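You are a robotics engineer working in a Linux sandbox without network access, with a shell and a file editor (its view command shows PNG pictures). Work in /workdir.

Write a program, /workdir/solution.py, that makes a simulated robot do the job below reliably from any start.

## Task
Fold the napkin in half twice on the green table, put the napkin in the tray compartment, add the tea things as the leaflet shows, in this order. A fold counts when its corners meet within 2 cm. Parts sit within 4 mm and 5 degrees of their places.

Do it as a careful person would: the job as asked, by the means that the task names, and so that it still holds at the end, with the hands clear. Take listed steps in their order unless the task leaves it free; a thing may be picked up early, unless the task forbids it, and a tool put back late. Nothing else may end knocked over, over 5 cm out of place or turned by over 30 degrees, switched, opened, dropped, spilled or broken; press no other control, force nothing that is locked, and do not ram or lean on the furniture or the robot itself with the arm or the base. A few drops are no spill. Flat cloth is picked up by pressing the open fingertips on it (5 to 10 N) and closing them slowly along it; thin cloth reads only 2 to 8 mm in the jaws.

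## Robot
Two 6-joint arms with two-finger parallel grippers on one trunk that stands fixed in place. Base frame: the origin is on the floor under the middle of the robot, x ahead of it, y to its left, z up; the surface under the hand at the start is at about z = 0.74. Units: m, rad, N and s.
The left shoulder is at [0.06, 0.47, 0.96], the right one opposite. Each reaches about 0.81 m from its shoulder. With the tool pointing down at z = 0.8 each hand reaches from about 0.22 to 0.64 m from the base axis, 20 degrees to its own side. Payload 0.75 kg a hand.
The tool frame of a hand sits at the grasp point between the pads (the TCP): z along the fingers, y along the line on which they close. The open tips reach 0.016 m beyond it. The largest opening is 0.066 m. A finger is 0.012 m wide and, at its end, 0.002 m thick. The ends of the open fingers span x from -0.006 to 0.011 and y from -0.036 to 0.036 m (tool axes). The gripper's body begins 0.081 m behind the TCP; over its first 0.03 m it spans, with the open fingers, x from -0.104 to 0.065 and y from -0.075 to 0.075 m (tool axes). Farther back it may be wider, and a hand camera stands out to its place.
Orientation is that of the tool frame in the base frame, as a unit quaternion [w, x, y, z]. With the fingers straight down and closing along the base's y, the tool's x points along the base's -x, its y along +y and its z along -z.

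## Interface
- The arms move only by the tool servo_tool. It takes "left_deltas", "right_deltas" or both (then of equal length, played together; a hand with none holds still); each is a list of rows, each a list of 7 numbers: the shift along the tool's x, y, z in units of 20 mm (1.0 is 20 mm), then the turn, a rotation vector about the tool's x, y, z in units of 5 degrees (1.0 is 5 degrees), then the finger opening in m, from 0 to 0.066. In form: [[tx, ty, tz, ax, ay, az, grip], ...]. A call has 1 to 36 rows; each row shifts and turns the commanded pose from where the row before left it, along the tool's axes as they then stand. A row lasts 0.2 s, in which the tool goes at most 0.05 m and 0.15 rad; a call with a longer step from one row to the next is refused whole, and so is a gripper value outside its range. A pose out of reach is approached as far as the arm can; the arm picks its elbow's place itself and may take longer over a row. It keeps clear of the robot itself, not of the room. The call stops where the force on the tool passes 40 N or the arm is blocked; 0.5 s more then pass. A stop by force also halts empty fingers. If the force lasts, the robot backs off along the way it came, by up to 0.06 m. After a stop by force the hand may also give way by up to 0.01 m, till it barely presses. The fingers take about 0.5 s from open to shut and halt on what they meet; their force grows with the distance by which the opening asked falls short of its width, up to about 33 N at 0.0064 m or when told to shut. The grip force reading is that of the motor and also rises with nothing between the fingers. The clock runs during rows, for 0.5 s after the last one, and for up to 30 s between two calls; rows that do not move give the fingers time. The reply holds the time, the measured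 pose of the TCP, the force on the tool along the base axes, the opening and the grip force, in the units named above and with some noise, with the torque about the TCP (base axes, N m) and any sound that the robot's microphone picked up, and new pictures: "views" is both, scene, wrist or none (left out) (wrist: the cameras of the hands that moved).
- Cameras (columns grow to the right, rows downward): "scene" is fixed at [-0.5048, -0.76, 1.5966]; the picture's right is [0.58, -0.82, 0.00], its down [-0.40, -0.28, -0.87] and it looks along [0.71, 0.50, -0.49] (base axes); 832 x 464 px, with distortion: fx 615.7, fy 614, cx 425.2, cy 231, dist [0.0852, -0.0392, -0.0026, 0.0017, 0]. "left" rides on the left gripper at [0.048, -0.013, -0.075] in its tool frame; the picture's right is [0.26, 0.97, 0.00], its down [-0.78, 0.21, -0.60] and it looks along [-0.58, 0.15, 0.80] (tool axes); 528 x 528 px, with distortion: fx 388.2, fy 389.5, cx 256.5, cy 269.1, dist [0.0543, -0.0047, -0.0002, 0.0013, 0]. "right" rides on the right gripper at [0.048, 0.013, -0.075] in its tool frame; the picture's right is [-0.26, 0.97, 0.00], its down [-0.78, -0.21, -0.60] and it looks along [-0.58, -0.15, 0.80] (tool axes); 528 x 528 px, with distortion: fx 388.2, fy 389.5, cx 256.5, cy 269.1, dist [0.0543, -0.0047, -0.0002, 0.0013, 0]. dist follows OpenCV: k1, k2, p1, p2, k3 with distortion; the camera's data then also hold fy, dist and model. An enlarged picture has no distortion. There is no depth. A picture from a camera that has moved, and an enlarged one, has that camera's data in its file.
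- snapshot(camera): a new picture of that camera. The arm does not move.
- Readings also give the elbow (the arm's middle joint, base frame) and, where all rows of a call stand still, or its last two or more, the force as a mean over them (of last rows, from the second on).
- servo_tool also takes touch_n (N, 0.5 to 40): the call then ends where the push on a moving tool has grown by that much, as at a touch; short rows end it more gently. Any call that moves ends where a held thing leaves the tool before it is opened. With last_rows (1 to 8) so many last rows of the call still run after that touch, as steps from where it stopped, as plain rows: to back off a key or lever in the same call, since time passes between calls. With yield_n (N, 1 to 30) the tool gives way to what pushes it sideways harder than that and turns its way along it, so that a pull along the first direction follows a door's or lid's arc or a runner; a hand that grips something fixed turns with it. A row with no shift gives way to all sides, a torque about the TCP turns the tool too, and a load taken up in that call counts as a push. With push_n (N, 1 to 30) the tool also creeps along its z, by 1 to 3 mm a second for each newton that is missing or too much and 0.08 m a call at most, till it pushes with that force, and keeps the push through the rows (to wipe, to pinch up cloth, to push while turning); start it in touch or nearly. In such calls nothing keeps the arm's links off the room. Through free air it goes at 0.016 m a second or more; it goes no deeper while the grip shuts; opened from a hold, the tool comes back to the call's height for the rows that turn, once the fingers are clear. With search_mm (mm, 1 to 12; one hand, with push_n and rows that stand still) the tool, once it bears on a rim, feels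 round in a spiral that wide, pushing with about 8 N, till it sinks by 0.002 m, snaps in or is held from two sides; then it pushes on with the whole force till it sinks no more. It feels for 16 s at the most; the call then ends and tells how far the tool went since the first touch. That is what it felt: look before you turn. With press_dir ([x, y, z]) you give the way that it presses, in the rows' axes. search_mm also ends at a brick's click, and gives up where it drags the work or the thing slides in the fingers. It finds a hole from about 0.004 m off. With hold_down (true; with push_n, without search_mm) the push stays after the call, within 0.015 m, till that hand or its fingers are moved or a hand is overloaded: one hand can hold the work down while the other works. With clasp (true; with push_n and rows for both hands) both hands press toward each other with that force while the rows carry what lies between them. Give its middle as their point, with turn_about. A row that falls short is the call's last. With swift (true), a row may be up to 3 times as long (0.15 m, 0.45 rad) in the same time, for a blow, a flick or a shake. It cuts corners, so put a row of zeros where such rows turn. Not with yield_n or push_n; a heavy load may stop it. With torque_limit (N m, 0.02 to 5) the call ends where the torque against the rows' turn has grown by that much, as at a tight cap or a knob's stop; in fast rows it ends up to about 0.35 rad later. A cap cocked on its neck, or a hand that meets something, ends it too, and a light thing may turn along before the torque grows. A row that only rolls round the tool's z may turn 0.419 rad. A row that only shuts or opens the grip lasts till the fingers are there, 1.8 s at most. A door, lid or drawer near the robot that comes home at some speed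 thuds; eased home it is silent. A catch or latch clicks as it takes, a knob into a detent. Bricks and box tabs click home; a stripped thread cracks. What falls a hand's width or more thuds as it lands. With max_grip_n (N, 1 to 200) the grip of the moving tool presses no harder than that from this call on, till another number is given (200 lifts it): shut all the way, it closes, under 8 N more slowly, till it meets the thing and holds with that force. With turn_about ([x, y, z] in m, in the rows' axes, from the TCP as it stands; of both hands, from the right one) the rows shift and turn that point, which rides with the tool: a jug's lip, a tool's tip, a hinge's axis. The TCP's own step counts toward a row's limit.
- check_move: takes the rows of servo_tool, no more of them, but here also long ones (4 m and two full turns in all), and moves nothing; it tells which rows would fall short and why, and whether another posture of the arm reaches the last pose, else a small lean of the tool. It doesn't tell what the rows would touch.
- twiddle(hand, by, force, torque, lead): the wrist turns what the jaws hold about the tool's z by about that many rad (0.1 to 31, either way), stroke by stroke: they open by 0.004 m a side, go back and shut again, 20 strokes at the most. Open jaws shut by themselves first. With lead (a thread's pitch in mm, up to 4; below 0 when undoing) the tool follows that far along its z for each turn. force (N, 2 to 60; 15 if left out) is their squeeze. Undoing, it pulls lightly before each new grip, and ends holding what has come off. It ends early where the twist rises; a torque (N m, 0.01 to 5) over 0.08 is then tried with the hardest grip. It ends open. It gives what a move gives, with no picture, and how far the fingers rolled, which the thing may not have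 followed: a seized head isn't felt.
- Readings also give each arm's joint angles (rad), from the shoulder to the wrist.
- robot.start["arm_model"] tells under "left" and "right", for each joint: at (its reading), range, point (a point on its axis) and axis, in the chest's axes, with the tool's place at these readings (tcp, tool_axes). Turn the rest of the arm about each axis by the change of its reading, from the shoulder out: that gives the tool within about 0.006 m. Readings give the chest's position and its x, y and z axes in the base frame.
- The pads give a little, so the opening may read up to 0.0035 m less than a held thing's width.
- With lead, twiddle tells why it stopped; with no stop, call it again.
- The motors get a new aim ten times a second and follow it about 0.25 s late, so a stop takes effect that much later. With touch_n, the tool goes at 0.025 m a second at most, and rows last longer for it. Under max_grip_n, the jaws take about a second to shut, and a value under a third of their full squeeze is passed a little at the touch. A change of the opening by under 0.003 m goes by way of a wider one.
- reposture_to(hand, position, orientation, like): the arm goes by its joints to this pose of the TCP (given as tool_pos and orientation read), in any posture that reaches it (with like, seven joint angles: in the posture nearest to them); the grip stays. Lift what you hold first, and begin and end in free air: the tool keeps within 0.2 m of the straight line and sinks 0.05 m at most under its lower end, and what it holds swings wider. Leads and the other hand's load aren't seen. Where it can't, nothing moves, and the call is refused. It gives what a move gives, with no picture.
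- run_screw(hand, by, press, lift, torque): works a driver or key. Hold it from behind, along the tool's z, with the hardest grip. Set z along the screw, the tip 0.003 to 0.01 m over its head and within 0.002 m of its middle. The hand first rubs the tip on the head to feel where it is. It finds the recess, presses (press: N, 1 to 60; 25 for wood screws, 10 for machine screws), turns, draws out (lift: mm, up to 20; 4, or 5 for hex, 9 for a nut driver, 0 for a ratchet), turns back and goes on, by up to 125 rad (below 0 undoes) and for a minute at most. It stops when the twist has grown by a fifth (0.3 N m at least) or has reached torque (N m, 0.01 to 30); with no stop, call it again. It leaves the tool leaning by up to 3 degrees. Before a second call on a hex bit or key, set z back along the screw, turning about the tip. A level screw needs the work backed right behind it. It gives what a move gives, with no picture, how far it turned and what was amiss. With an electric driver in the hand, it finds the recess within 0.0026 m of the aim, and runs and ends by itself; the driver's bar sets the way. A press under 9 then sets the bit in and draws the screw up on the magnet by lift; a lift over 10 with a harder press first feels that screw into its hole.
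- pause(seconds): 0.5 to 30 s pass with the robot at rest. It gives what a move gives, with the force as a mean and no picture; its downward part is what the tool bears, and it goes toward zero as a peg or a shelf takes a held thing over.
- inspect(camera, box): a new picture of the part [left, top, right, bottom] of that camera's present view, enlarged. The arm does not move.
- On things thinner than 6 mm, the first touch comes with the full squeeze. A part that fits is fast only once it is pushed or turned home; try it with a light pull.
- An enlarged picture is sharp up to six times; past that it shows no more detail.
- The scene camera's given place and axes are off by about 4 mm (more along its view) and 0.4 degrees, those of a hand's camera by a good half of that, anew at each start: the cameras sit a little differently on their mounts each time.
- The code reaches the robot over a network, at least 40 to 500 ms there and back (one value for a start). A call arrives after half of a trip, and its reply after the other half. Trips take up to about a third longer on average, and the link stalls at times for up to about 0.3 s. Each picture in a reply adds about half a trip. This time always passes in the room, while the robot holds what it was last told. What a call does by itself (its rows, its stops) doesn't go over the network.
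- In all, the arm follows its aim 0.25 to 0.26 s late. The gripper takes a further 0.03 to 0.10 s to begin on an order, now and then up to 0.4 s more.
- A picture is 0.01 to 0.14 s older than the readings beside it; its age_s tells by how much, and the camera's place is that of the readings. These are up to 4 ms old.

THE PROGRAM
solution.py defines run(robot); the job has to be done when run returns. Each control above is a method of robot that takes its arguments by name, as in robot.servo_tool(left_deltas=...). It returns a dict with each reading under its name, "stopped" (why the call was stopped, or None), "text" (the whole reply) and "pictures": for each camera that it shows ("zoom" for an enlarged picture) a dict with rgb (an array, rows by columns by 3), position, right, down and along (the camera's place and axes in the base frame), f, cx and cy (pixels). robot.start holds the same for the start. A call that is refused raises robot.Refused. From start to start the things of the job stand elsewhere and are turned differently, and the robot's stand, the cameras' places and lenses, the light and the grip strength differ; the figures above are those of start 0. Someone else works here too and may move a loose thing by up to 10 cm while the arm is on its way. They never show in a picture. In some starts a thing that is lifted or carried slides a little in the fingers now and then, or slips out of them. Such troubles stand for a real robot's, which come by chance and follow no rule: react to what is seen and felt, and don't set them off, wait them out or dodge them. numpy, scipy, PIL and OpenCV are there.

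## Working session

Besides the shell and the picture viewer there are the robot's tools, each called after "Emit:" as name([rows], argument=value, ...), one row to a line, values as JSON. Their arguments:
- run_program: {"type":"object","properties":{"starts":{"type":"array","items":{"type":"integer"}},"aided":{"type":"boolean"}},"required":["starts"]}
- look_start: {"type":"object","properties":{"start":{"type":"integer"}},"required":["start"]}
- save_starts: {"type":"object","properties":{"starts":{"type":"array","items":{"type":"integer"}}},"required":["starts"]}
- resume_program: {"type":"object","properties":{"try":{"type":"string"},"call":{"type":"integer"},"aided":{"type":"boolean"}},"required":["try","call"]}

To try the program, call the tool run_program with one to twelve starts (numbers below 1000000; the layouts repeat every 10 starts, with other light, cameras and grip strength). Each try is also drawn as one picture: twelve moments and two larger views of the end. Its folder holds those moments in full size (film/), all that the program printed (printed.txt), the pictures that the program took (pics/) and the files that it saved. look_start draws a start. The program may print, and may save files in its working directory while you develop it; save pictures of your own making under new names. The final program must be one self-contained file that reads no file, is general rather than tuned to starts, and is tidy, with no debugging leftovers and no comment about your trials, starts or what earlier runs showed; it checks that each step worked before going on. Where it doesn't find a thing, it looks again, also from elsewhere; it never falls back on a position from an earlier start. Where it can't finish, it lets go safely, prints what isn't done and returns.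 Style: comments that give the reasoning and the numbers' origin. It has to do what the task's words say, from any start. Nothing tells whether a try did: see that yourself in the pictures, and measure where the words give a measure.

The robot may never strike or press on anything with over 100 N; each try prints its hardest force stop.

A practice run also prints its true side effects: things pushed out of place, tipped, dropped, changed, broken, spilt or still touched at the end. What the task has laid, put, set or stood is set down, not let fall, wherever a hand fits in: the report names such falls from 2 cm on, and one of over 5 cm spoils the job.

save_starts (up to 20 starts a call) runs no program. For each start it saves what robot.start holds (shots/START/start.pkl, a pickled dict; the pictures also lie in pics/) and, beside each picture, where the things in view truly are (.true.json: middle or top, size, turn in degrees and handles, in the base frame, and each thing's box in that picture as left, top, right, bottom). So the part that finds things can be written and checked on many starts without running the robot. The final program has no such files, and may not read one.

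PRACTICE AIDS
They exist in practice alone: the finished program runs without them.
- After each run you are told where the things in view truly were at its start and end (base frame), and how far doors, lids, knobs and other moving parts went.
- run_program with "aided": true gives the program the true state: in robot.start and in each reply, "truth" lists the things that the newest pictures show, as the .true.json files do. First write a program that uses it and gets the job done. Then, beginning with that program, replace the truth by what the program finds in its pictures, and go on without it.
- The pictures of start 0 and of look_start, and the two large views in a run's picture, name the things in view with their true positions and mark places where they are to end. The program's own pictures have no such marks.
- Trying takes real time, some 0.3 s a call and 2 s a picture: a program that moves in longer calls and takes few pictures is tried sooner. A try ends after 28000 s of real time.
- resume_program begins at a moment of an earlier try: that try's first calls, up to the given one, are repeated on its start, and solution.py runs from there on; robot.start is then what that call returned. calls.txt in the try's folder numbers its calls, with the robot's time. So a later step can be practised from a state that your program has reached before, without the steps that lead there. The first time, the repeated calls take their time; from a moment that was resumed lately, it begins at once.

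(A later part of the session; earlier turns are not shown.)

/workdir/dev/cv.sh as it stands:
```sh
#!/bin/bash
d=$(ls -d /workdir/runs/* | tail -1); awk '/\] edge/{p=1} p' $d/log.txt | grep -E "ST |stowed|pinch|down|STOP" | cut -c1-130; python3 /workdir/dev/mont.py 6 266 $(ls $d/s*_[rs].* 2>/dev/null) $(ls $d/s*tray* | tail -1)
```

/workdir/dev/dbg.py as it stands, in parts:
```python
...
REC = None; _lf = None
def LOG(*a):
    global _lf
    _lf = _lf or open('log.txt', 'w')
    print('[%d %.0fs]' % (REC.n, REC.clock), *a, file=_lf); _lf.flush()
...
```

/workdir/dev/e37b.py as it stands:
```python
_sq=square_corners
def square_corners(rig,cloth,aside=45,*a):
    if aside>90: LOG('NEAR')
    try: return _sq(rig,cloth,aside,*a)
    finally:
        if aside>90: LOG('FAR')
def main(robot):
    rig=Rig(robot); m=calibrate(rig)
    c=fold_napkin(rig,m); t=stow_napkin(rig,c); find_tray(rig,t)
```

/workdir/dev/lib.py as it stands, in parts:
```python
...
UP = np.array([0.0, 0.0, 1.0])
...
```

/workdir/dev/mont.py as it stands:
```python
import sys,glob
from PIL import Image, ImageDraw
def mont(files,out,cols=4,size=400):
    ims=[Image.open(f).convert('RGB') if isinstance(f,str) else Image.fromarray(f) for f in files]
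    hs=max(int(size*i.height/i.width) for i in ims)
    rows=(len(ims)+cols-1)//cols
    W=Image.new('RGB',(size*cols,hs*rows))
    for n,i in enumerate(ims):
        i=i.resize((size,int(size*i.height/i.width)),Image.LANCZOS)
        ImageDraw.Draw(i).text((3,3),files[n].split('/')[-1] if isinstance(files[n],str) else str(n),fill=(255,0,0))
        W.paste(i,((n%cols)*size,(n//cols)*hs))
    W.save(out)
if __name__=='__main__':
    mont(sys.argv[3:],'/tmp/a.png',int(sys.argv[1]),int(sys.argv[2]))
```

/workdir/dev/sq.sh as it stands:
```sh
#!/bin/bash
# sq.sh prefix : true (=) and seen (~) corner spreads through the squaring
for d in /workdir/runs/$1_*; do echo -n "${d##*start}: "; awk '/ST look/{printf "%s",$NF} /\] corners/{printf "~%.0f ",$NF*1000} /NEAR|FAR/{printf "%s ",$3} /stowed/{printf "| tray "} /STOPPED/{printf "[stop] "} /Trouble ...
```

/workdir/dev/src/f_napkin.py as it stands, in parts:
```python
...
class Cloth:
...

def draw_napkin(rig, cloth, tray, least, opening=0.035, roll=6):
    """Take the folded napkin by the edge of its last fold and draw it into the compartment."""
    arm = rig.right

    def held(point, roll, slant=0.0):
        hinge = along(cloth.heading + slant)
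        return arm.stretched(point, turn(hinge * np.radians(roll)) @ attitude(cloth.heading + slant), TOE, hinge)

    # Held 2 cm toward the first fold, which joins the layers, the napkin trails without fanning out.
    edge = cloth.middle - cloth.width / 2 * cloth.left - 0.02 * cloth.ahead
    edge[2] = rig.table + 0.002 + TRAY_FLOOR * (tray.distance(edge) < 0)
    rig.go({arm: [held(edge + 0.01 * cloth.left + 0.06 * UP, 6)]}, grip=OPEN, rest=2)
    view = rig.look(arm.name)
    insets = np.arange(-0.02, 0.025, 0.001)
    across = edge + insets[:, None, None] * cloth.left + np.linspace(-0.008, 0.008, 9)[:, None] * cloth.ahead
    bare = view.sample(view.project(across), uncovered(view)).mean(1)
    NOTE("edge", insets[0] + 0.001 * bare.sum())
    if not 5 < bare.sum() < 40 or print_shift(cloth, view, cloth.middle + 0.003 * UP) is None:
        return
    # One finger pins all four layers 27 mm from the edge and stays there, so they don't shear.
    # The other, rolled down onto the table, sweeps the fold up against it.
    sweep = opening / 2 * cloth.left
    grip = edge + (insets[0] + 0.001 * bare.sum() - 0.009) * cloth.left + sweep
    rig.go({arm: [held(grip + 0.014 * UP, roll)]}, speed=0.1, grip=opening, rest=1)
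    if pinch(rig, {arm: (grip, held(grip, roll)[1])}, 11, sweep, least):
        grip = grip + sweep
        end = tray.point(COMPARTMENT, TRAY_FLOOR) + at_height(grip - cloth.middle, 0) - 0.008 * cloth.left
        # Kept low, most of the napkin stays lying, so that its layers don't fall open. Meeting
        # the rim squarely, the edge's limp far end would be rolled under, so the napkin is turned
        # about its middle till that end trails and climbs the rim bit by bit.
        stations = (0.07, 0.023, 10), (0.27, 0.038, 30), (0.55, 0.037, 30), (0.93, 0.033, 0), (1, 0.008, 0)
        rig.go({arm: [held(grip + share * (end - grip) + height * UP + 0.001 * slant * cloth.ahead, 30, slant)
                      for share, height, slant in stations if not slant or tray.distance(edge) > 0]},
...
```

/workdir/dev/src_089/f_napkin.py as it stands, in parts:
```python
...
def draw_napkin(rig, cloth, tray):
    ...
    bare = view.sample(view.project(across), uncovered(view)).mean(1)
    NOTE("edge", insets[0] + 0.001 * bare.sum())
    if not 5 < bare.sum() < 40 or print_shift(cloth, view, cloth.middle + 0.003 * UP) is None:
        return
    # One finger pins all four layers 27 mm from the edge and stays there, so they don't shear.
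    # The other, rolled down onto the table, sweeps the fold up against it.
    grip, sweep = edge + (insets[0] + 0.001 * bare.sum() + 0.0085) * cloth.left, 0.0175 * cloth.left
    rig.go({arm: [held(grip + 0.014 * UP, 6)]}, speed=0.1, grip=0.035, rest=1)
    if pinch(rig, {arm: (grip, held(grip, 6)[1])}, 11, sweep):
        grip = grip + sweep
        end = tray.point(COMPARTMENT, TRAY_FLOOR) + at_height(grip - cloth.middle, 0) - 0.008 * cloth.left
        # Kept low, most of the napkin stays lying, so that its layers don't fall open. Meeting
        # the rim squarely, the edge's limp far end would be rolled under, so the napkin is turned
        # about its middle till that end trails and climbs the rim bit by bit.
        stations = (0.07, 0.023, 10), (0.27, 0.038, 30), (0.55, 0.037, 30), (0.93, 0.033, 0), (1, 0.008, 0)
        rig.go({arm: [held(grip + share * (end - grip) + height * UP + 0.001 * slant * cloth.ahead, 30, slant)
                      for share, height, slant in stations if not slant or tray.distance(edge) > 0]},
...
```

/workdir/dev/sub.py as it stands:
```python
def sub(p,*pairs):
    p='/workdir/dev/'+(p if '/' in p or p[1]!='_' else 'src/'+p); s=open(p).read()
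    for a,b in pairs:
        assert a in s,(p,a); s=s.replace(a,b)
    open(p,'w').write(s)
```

Emit:
resume_program(try="091_start211", call=93, aided=true)

```text
start 211: the program ran to its end; ended at 248 s after 39 calls; force stops 0; side effects: none; picture: runs/099_start211/film.png
truly, at the start (base frame, m): napkin middle [0.474, 0.04, 0.74], its own corners [[0.306, 0.191, 0.74], [0.323, -0.128, 0.74], [0.642, -0.112, 0.74], [0.625, 0.208, 0.74]], 100% lying open; green table top [0.614, 0.0, 0.74], turned -90.0 degrees; tray compartment top [0.418, -0.315, 0.746], turned -90.0 degrees; pink tea beaker middle [0.69, 0.318, 0.785], turned -56.0 degrees; steel tea strainer middle [0.537, 0.449, 0.773], turned -92.0 degrees; panda lid middle [0.315, 0.407, 0.759], turned -72.0 degrees; green tea caddy middle [0.692, 0.175, 0.771], turned -94.0 degrees; yellow sugar pot middle [0.556, 0.322, 0.766], turned -77.0 degrees; yellow sugar lid middle [0.475, 0.317, 0.755], turned -106.0 degrees
truly, at the end (base frame, m): napkin middle [0.414, -0.314, 0.75], its own corners [[0.476, -0.237, 0.746], [0.468, -0.237, 0.746], [0.473, -0.234, 0.746], [0.475, -0.244, 0.75]], 19% lying open; green table top [0.614, 0.0, 0.74], turned -90.0 degrees; tray compartment top [0.418, -0.315, 0.746], turned -90.0 degrees; pink tea beaker middle [0.69, 0.318, 0.785], turned -56.0 degrees; steel tea strainer middle [0.537, 0.449, 0.773], turned -92.0 degrees; panda lid middle [0.315, 0.407, 0.759], turned -72.0 degrees; green tea caddy middle [0.692, 0.175, 0.771], turned -94.0 degrees; yellow sugar pot middle [0.556, 0.322, 0.766], turned -77.0 degrees; yellow sugar lid middle [0.475, 0.317, 0.755], turned -106.0 degrees; bamboo tea tray middle [0.466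, -0.315, 0.752], turned -90.0 degrees
```

```bash
cd /workdir; dev/cv.sh;  python3 dev/mont.py 6 266 runs/099*/s1*.png
```

```text
[100 200s] ST row 6.0 435,50,4 | 436,53,0 | 428,55,0 | 435,53,0 =9
[102 202s] ST row 1.8 434,50,5 | 436,53,0 | 428,55,0 | 435,53,0 =9
[104 203s] pinch [(0.0018, 19.3)]
[106 206s] ST row 7.5 434,54,3 | 436,57,0 | 428,58,0 | 434,56,0 =8
[123 231s] ST row 6.2 437,60,4 | 439,64,0 | 430,64,0 | 437,61,0 =9
[125 233s] ST row 2.3 436,60,4 | 439,63,0 | 431,64,0 | 437,61,0 =8
[127 235s] pinch [(0.0023, 9.5)]
[128 242s] down 0.0023 10.2
[132 248s] stowed [0.0003 0.0037 0.    ] 4.7636 0.1489 0.1431 0.9474 2
[132 248s] ST end  475,-244,10 | 476,-237,6 | 468,-237,6 | 473,-234,6 =10
```

View /tmp/a.png

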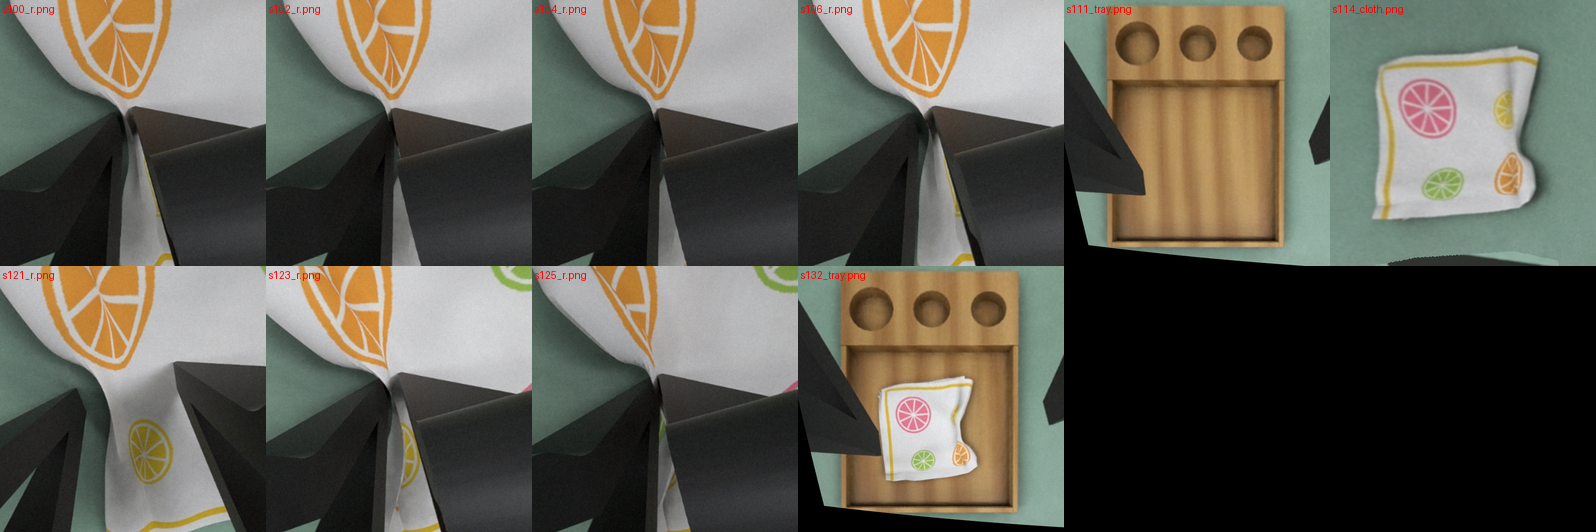

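```bash
cd /workdir/dev; grep "\] edge" ../runs/099*/log.txt; cat > /tmp/s.py <<'E'
from sub import sub
sub('f_napkin.py',
('def draw_napkin(rig, cloth, tray, least, opening=0.035, roll=6):','def draw_napkin(rig, cloth, tray, least):'),
('held(grip + 0.014 * UP, roll)]}, speed=0.1, grip=opening','held(grip + 0.014 * UP, 6)]}, speed=0.1, grip=0.039'),
('held(grip, roll)[1])}','held(grip, 6)[1])}'),
('sweep = opening / 2 * cloth.left','sweep = 0.039 / 2 * cloth.left'),
('four layers 27 mm from','four layers 30 mm from'),
('insets = np.arange(-0.02, 0.025, 0.001)','insets = np.arange(-0.02, 0.04, 0.001)  # an earlier pinch leaves a notch in the edge'),
('if not 5 < bare.sum() < 40','if not 5 < bare.sum() < 55'))
E
PYTHONPATH=. python3 /tmp/s.py; cd ..; cat dev/e37b.py > dev/e41b.py; cat >> dev/e41b.py <<'E'
_pi=pinch; NP=[0]
def pinch(rig,holds,squeeze,*a):
    NP[0]+=1
    if NP[0]==1+round(REC.start['left_tool_pos'][0]*1e4)%2: LOG('FORCED',NP[0]); return _pi(rig,holds,squeeze,None,1)
    return _pi(rig,holds,squeeze,*a)
E
dev/var.sh dev/e41b.py "dict(pic=0)"
```

```text
[93 177s] edge 0.0054
[117 223s] edge 0.0197
```

Emit:
run_program(starts=[219,211,208,56,43,42], aided=true)

```text
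start 219: the program ran to its end; ended at 149 s after 100 calls; force stops 0; side effects: none; picture: runs/100_start219/film.png
truly, at the start (base frame, m): napkin middle [0.474, 0.04, 0.74], its own corners [[0.306, 0.191, 0.74], [0.323, -0.128, 0.74], [0.642, -0.111, 0.74], [0.625, 0.208, 0.74]], 100% lying open; green table top [0.614, 0.0, 0.74], turned -90.0 degrees; tray compartment top [0.418, -0.315, 0.746], turned -90.0 degrees; pink tea beaker middle [0.563, 0.424, 0.785], turned -96.0 degrees; steel tea strainer middle [0.457, 0.449, 0.773], turned -102.0 degrees; panda lid middle [0.45, 0.297, 0.759], turned -70.0 degrees; green tea caddy middle [0.674, 0.174, 0.771], turned -107.0 degrees; yellow sugar pot middle [0.568, 0.339, 0.766], turned -99.0 degrees; yellow sugar lid middle [0.317, 0.316, 0.755], turned -110.0 degrees; bamboo tea tray middle [0.466, -0.315, 0.752], turned -90.0 degrees
truly, at the end (base frame, m): napkin middle [0.482, 0.044, 0.744], its own corners [[0.308, 0.146, 0.751], [0.437, -0.071, 0.778], [0.644, -0.037, 0.755], [0.552, 0.171, 0.771]], 42% lying open; green table top [0.614, 0.0, 0.74], turned -90.0 degrees; tray compartment top [0.418, -0.315, 0.746], turned -90.0 degrees; pink tea beaker middle [0.563, 0.424, 0.785], turned -96.0 degrees; steel tea strainer middle [0.457, 0.449, 0.773], turned -102.0 degrees; panda lid middle [0.45, 0.297, 0.759], turned -70.0 degrees; green tea caddy middle [0.674, 0.174, 0.771], turned -107.0 degrees; yellow sugar pot middle [0.568, 0.339, 0.766], turned -99.0 degrees; yellow sugar lid middle [0.317, 0.316, 0.755], turned -110.0 degrees; bamboo tea tray middle [0.466, -0.315, 0.752], turned -90.0 degrees
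kin lies neither flat nor neatly folded" if cloth else "the napkin was not found")
<run_path>.Trouble: the napkin lies neither flat nor neatly folded

start 211: the program ran to its end; ended at 146 s after 99 calls; force stops 0; side effects: none; picture: runs/100_start211/film.png
truly, at the start (base frame, m): napkin middle [0.474, 0.04, 0.74], its own corners [[0.306, 0.191, 0.74], [0.323, -0.128, 0.74], [0.642, -0.112, 0.74], [0.625, 0.208, 0.74]], 100% lying open; green table top [0.614, 0.0, 0.74], turned -90.0 degrees; tray compartment top [0.418, -0.315, 0.746], turned -90.0 degrees; pink tea beaker middle [0.69, 0.318, 0.785], turned -56.0 degrees; steel tea strainer middle [0.537, 0.449, 0.773], turned -92.0 degrees; panda lid middle [0.315, 0.407, 0.759], turned -72.0 degrees; green tea caddy middle [0.692, 0.175, 0.771], turned -94.0 degrees; yellow sugar pot middle [0.556, 0.322, 0.766], turned -77.0 degrees; yellow sugar lid middle [0.475, 0.317, 0.755], turned -106.0 degrees
truly, at the end (base frame, m): napkin middle [0.474, 0.038, 0.744], its own corners [[0.332, 0.157, 0.778], [0.383, -0.081, 0.757], [0.644, -0.079, 0.756], [0.526, 0.182, 0.74]], 50% lying open; green table top [0.614, 0.0, 0.74], turned -90.0 degrees; tray compartment top [0.418, -0.315, 0.746], turned -90.0 degrees; pink tea beaker middle [0.69, 0.318, 0.785], turned -56.0 degrees; steel tea strainer middle [0.537, 0.449, 0.773], turned -92.0 degrees; panda lid middle [0.315, 0.407, 0.759], turned -72.0 degrees; green tea caddy middle [0.692, 0.175, 0.771], turned -94.0 degrees; yellow sugar pot middle [0.556, 0.322, 0.766], turned -77.0 degrees; yellow sugar lid middle [0.475, 0.317, 0.755], turned -106.0 degrees; bamboo tea tray middle [0.466, -0.315, 0.752], turned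 -90.0 degrees
kin lies neither flat nor neatly folded" if cloth else "the napkin was not found")
<run_path>.Trouble: the napkin lies neither flat nor neatly folded

start 208: the program ran to its end; ended at 258 s after 146 calls; force stops 0; side effects: none; picture: runs/100_start208/film.png
truly, at the start (base frame, m): napkin middle [0.524, 0.04, 0.74], its own corners [[0.356, 0.191, 0.74], [0.373, -0.128, 0.74], [0.692, -0.112, 0.74], [0.675, 0.208, 0.74]], 100% lying open; green table top [0.664, 0.0, 0.74], turned -90.0 degrees; tray compartment top [0.468, -0.315, 0.746], turned -90.0 degrees; pink tea beaker middle [0.713, 0.334, 0.785], turned -111.0 degrees; steel tea strainer middle [0.618, 0.33, 0.773], turned -75.0 degrees; panda lid middle [0.391, 0.447, 0.759], turned -68.0 degrees; green tea caddy middle [0.643, 0.245, 0.771], turned -85.0 degrees; yellow sugar pot middle [0.53, 0.33, 0.766], turned -115.0 degrees; yellow sugar lid middle [0.438, 0.332, 0.755], turned -86.0 degrees; pink sticker tin middle [0.434, 1.035, 0.748], turned -6.0 degrees
truly, at the end (base frame, m): napkin middle [0.525, 0.048, 0.743], its own corners [[0.368, 0.174, 0.764], [0.425, -0.099, 0.74], [0.688, -0.075, 0.74], [0.604, 0.206, 0.74]], 63% lying open; green table top [0.664, 0.0, 0.74], turned -90.0 degrees; tray compartment top [0.468, -0.315, 0.746], turned -90.0 degrees; pink tea beaker middle [0.713, 0.334, 0.785], turned -111.0 degrees; steel tea strainer middle [0.618, 0.33, 0.773], turned -75.0 degrees; panda lid middle [0.391, 0.447, 0.759], turned -68.0 degrees; green tea caddy middle [0.643, 0.245, 0.771], turned -85.0 degrees; yellow sugar pot middle [0.53, 0.33, 0.766], turned -115.0 degrees; yellow sugar lid middle [0.438, 0.332,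 0.755], turned -86.0 degrees; bamboo tea tray middle [0.516, -0.315, 0.752], turned -90.0 degrees; tea tray leaflet middle [0.824, -0.258, 0.873], turned -90.0 degrees
kin lies neither flat nor neatly folded" if cloth else "the napkin was not found")
<run_path>.Trouble: the napkin lies neither flat nor neatly folded

start 56: the program ran to its end; ended at 119 s after 92 calls; force stops 0; side effects: none; picture: runs/100_start56/film.png
truly, at the start (base frame, m): napkin middle [0.474, 0.04, 0.74], its own corners [[0.306, 0.191, 0.74], [0.323, -0.128, 0.74], [0.642, -0.112, 0.74], [0.625, 0.208, 0.74]], 100% lying open; green table top [0.614, 0.0, 0.74], turned -90.0 degrees; tray compartment top [0.418, -0.315, 0.746], turned -90.0 degrees; pink tea beaker middle [0.613, 0.382, 0.785], turned -85.0 degrees; steel tea strainer middle [0.499, 0.394, 0.773], turned -53.0 degrees; panda lid middle [0.314, 0.399, 0.759], turned -66.0 degrees; green tea caddy middle [0.637, 0.272, 0.771], turned -109.0 degrees; yellow sugar pot middle [0.549, 0.305, 0.766], turned -92.0 degrees; yellow sugar lid middle [0.319, 0.262, 0.755], turned -98.0 degrees; pink sticker tin middle [0.384, 1.035, 0.748], turned -6.0 degrees; bamboo tea tray middle [0.466, -0.315, 0.752], turned -90.0 degrees
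truly, at the end (base frame, m): napkin middle [0.484, 0.04, 0.742], its own corners [[0.314, 0.166, 0.756], [0.389, -0.128, 0.74], [0.651, -0.09, 0.74], [0.582, 0.209, 0.74]], 78% lying open; green table top [0.614, 0.0, 0.74], turned -90.0 degrees; tray compartment top [0.418, -0.315, 0.746], turned -90.0 degrees; pink tea beaker middle [0.613, 0.382, 0.785], turned -85.0 degrees; steel tea strainer middle [0.499, 0.394, 0.773], turned -53.0 degrees; panda lid middle [0.314, 0.399, 0.759], turned -66.0 degrees; green tea caddy middle [0.637, 0.272, 0.771], turned -109.0 degrees; yellow sugar pot middle [0.549, 0.305, 0.766], turned -92.0 degrees; yellow sugar lid middle [0.319, 0.262, 0.755], turned -98.0 degrees; tea tray leaflet middle [0.772, -0.272, 0.873], turned -86.0 degrees; bamboo tea tray middle [0.466, -0.315, 0.752], turned -90.0 degrees
kin lies neither flat nor neatly folded" if cloth else "the napkin was not found")
<run_path>.Trouble: the napkin lies neither flat nor neatly folded

start 43: the program ran to its end; ended at 374 s after 274 calls; force stops 0; side effects: none; picture: runs/100_start43/film.png
truly, at the start (base frame, m): napkin middle [0.474, 0.04, 0.74], its own corners [[0.306, 0.191, 0.74], [0.323, -0.128, 0.74], [0.642, -0.112, 0.74], [0.625, 0.208, 0.74]], 100% lying open; green table top [0.614, 0.0, 0.74], turned -90.0 degrees; tray compartment top [0.418, -0.315, 0.746], turned -90.0 degrees; pink tea beaker middle [0.556, 0.407, 0.785], turned -96.0 degrees; steel tea strainer middle [0.455, 0.405, 0.773], turned -81.0 degrees; panda lid middle [0.361, 0.439, 0.759], turned -78.0 degrees; green tea caddy middle [0.702, 0.286, 0.771], turned -100.0 degrees; yellow sugar pot middle [0.455, 0.327, 0.766], turned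 -74.0 degrees; yellow sugar lid middle [0.329, 0.306, 0.755], turned -61.0 degrees
truly, at the end (base frame, m): napkin middle [0.371, 0.015, 0.744], its own corners [[0.439, 0.132, 0.764], [0.436, -0.117, 0.761], [0.405, -0.132, 0.755], [0.437, 0.13, 0.77]], 23% lying open; green table top [0.614, 0.0, 0.74], turned -90.0 degrees; tray compartment top [0.418, -0.315, 0.746], turned -90.0 degrees; pink tea beaker middle [0.556, 0.407, 0.785], turned -96.0 degrees; steel tea strainer middle [0.455, 0.405, 0.773], turned -81.0 degrees; panda lid middle [0.361, 0.439, 0.759], turned -78.0 degrees; green tea caddy middle [0.702, 0.286, 0.771], turned -100.0 degrees; yellow sugar pot middle [0.455, 0.327, 0.766], turned -74.0 degrees; yellow sugar lid middle [0.329, 0.306, 0.755], turned -61.0 degrees; bamboo tea tray middle [0.466, -0.315, 0.752], turned -90.0 degrees
ile "solution.py", line 1364, in fold_napkin
    raise Trouble("the napkin could not be pinched")
<run_path>.Trouble: the napkin could not be pinched

start 42: the program ran to its end; ended at 148 s after 101 calls; force stops 0; side effects: none; picture: runs/100_start42/film.png
truly, at the start (base frame, m): napkin middle [0.474, 0.04, 0.74], its own corners [[0.306, 0.191, 0.74], [0.323, -0.128, 0.74], [0.642, -0.111, 0.74], [0.625, 0.208, 0.74]], 100% lying open; green table top [0.614, 0.0, 0.74], turned -90.0 degrees; tray compartment top [0.418, -0.315, 0.746], turned -90.0 degrees; pink tea beaker middle [0.648, 0.398, 0.785], turned -102.0 degrees; steel tea strainer middle [0.431, 0.388, 0.773], turned -56.0 degrees; panda lid middle [0.322, 0.419, 0.759], turned -69.0 degrees; green tea caddy middle [0.679, 0.177, 0.771], turned -85.0 degrees; yellow sugar pot middle [0.558, 0.32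, 0.766], turned -127.0 degrees; yellow sugar lid middle [0.328, 0.297, 0.755], turned -123.0 degrees; pink sticker tin middle [0.384, 1.035, 0.748], turned -6.0 degrees
truly, at the end (base frame, m): napkin middle [0.453, 0.044, 0.745], its own corners [[0.328, 0.18, 0.773], [0.389, -0.07, 0.77], [0.62, -0.045, 0.74], [0.549, 0.147, 0.773]], 44% lying open; green table top [0.614, 0.0, 0.74], turned -90.0 degrees; tray compartment top [0.418, -0.315, 0.746], turned -90.0 degrees; pink tea beaker middle [0.648, 0.398, 0.785], turned -102.0 degrees; steel tea strainer middle [0.431, 0.388, 0.773], turned -56.0 degrees; panda lid middle [0.322, 0.419, 0.759], turned -69.0 degrees; green tea caddy middle [0.679, 0.177, 0.771], turned -85.0 degrees; yellow sugar pot middle [0.558, 0.32, 0.766], turned -127.0 degrees; yellow sugar lid middle [0.328, 0.297, 0.755], turned -123.0 degrees; bamboo tea tray middle [0.466, -0.315, 0.752], turned -90.0 degrees
kin lies neither flat nor neatly folded" if cloth else "the napkin was not found")
<run_path>.Trouble: the napkin lies neither flat nor neatly folded
```

```bash
cd /workdir; dev/sq.sh 100; for d in runs/100_*; do echo -n "${d##*start} "; grep -E "FORCED|smooth|\] pinch|STOPPED" $d/log.txt | cut -d' ' -f3- | cut -c1-70 | tr '\n' ';'; echo; done; python3 dev/mont.py 7 228 $(for d in runs/100_*; do ls $d/s*cloth.png | head -6; ls $d/s*tray.png | tail -1; done)
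```

```text
208:     raise Trouble("the napkin lies neither flat nor neatly folded" if cloth else "the napkin was not found") <run_path>.Trouble: the napkin lies neither flat nor neatly folded 
211:     raise Trouble("the napkin lies neither flat nor neatly folded" if cloth else "the napkin was not found") <run_path>.Trouble: the napkin lies neither flat nor neatly folded 
219:     raise Trouble("the napkin lies neither flat nor neatly folded" if cloth else "the napkin was not found") <run_path>.Trouble: the napkin lies neither flat nor neatly folded 
42:     raise Trouble("the napkin lies neither flat nor neatly folded" if cloth else "the napkin was not found") <run_path>.Trouble: the napkin lies neither flat nor neatly folded 
43:     raise Trouble("the napkin could not be pinched") <run_path>.Trouble: the napkin could not be pinched 
56:     raise Trouble("the napkin lies neither flat nor neatly folded" if cloth else "the napkin was not found") <run_path>.Trouble: the napkin lies neither flat nor neatly folded 
208 FORCED 1;pinch [(0.0016, 33.1), (0.0016, 32.9)];smooth 0.4364 0.4246;smooth 0.451 0.4291;smooth 0.4364 0.4064;smooth 0.451 0.4028;pinch [(0.0016, 23.7), (0.0, 23.8)];smooth 0.3538 0.3453;smooth 0.4173 0.4177;smooth 0.3538 0.3511;smooth 0.4173 0.4177;
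211 FORCED 1;pinch [(0.0017, 23.4), (0.0016, 32.8)];smooth 0.4422 0.424;smooth 0.451 0.4267;smooth 0.4422 0.3876;smooth 0.451 0.3549;
219 FORCED 1;pinch [(0.0017, 19.0), (0.0017, 23.0)];smooth 0.4474 0.4217;smooth 0.4512 0.4176;smooth 0.4474 0.37;smooth 0.4512 0.3245;
42 pinch [(0.0015, 33.2), (0.0, 9.9)];smooth 0.4437 0.4183;smooth 0.4503 0.4167;smooth 0.4437 0.3651;smooth 0.4503 0.3059;
43 pinch [(0.0016, 33.3), (0.0016, 22.5)];FORCED 2;pinch [(0.002, 15.8), (0.0024, 17.1)];smooth 0.3434 0.2881;smooth 0.3445 0.2805;smooth 0.3434 0.275;smooth 0.3445 0.2679;pinch [(0.0, 0.9), (0.0, 25.7)];smooth 0.2813 0.2817;smooth 0.2952 0.2952;smooth 0.2813 0.2822;smooth 0.2952 0.2957;pinch [(0.0, 25.6), (0.0, 25.7)];smooth 0.2822 0.2782;smooth 0.2952 0.2961;smooth 0.2822 0.2813;smooth 0.2952 0.2952;pinch [(0.0, 25.7), (0.0, 25.9)];smooth 0.2833 0.2782;smooth 0.2957 0.2952;smooth 0.2833 0.2818;smooth 0.2957 0.2966;pinch [(0.0, 25.9), (0.0, 25.8)];smooth 0.2817 0.2824;smooth 0.2948 0.2961;smooth 0.2817 0.2813;smooth 0.2948 0.2957;pinch [(0.0, 25.8), (0.0, 0.0)];smooth 0.2837 0.2817;smooth 0.2952 0.2957;smooth 0.2837 0.2777;smooth 0.2952 0.2957;
56 FORCED 1;pinch [(0.0017, 16.6), (0.0017, 21.5)];smooth 0.4364 0.4224;smooth 0.451 0.4268;smooth 0.4364 0.6313;smooth 0.451 0.6768;ls: cannot access 'runs/100_start208/s*tray.png': No such file or directory
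ls: cannot access 'runs/100_start211/s*tray.png': No such file or directory
ls: cannot access 'runs/100_start219/s*tray.png': No such file or directory
ls: cannot access 'runs/100_start42/s*tray.png': No such file or directory
ls: cannot access 'runs/100_start43/s*tray.png': No such file or directory
ls: cannot access 'runs/100_start56/s*tray.png': No such file or directory
```

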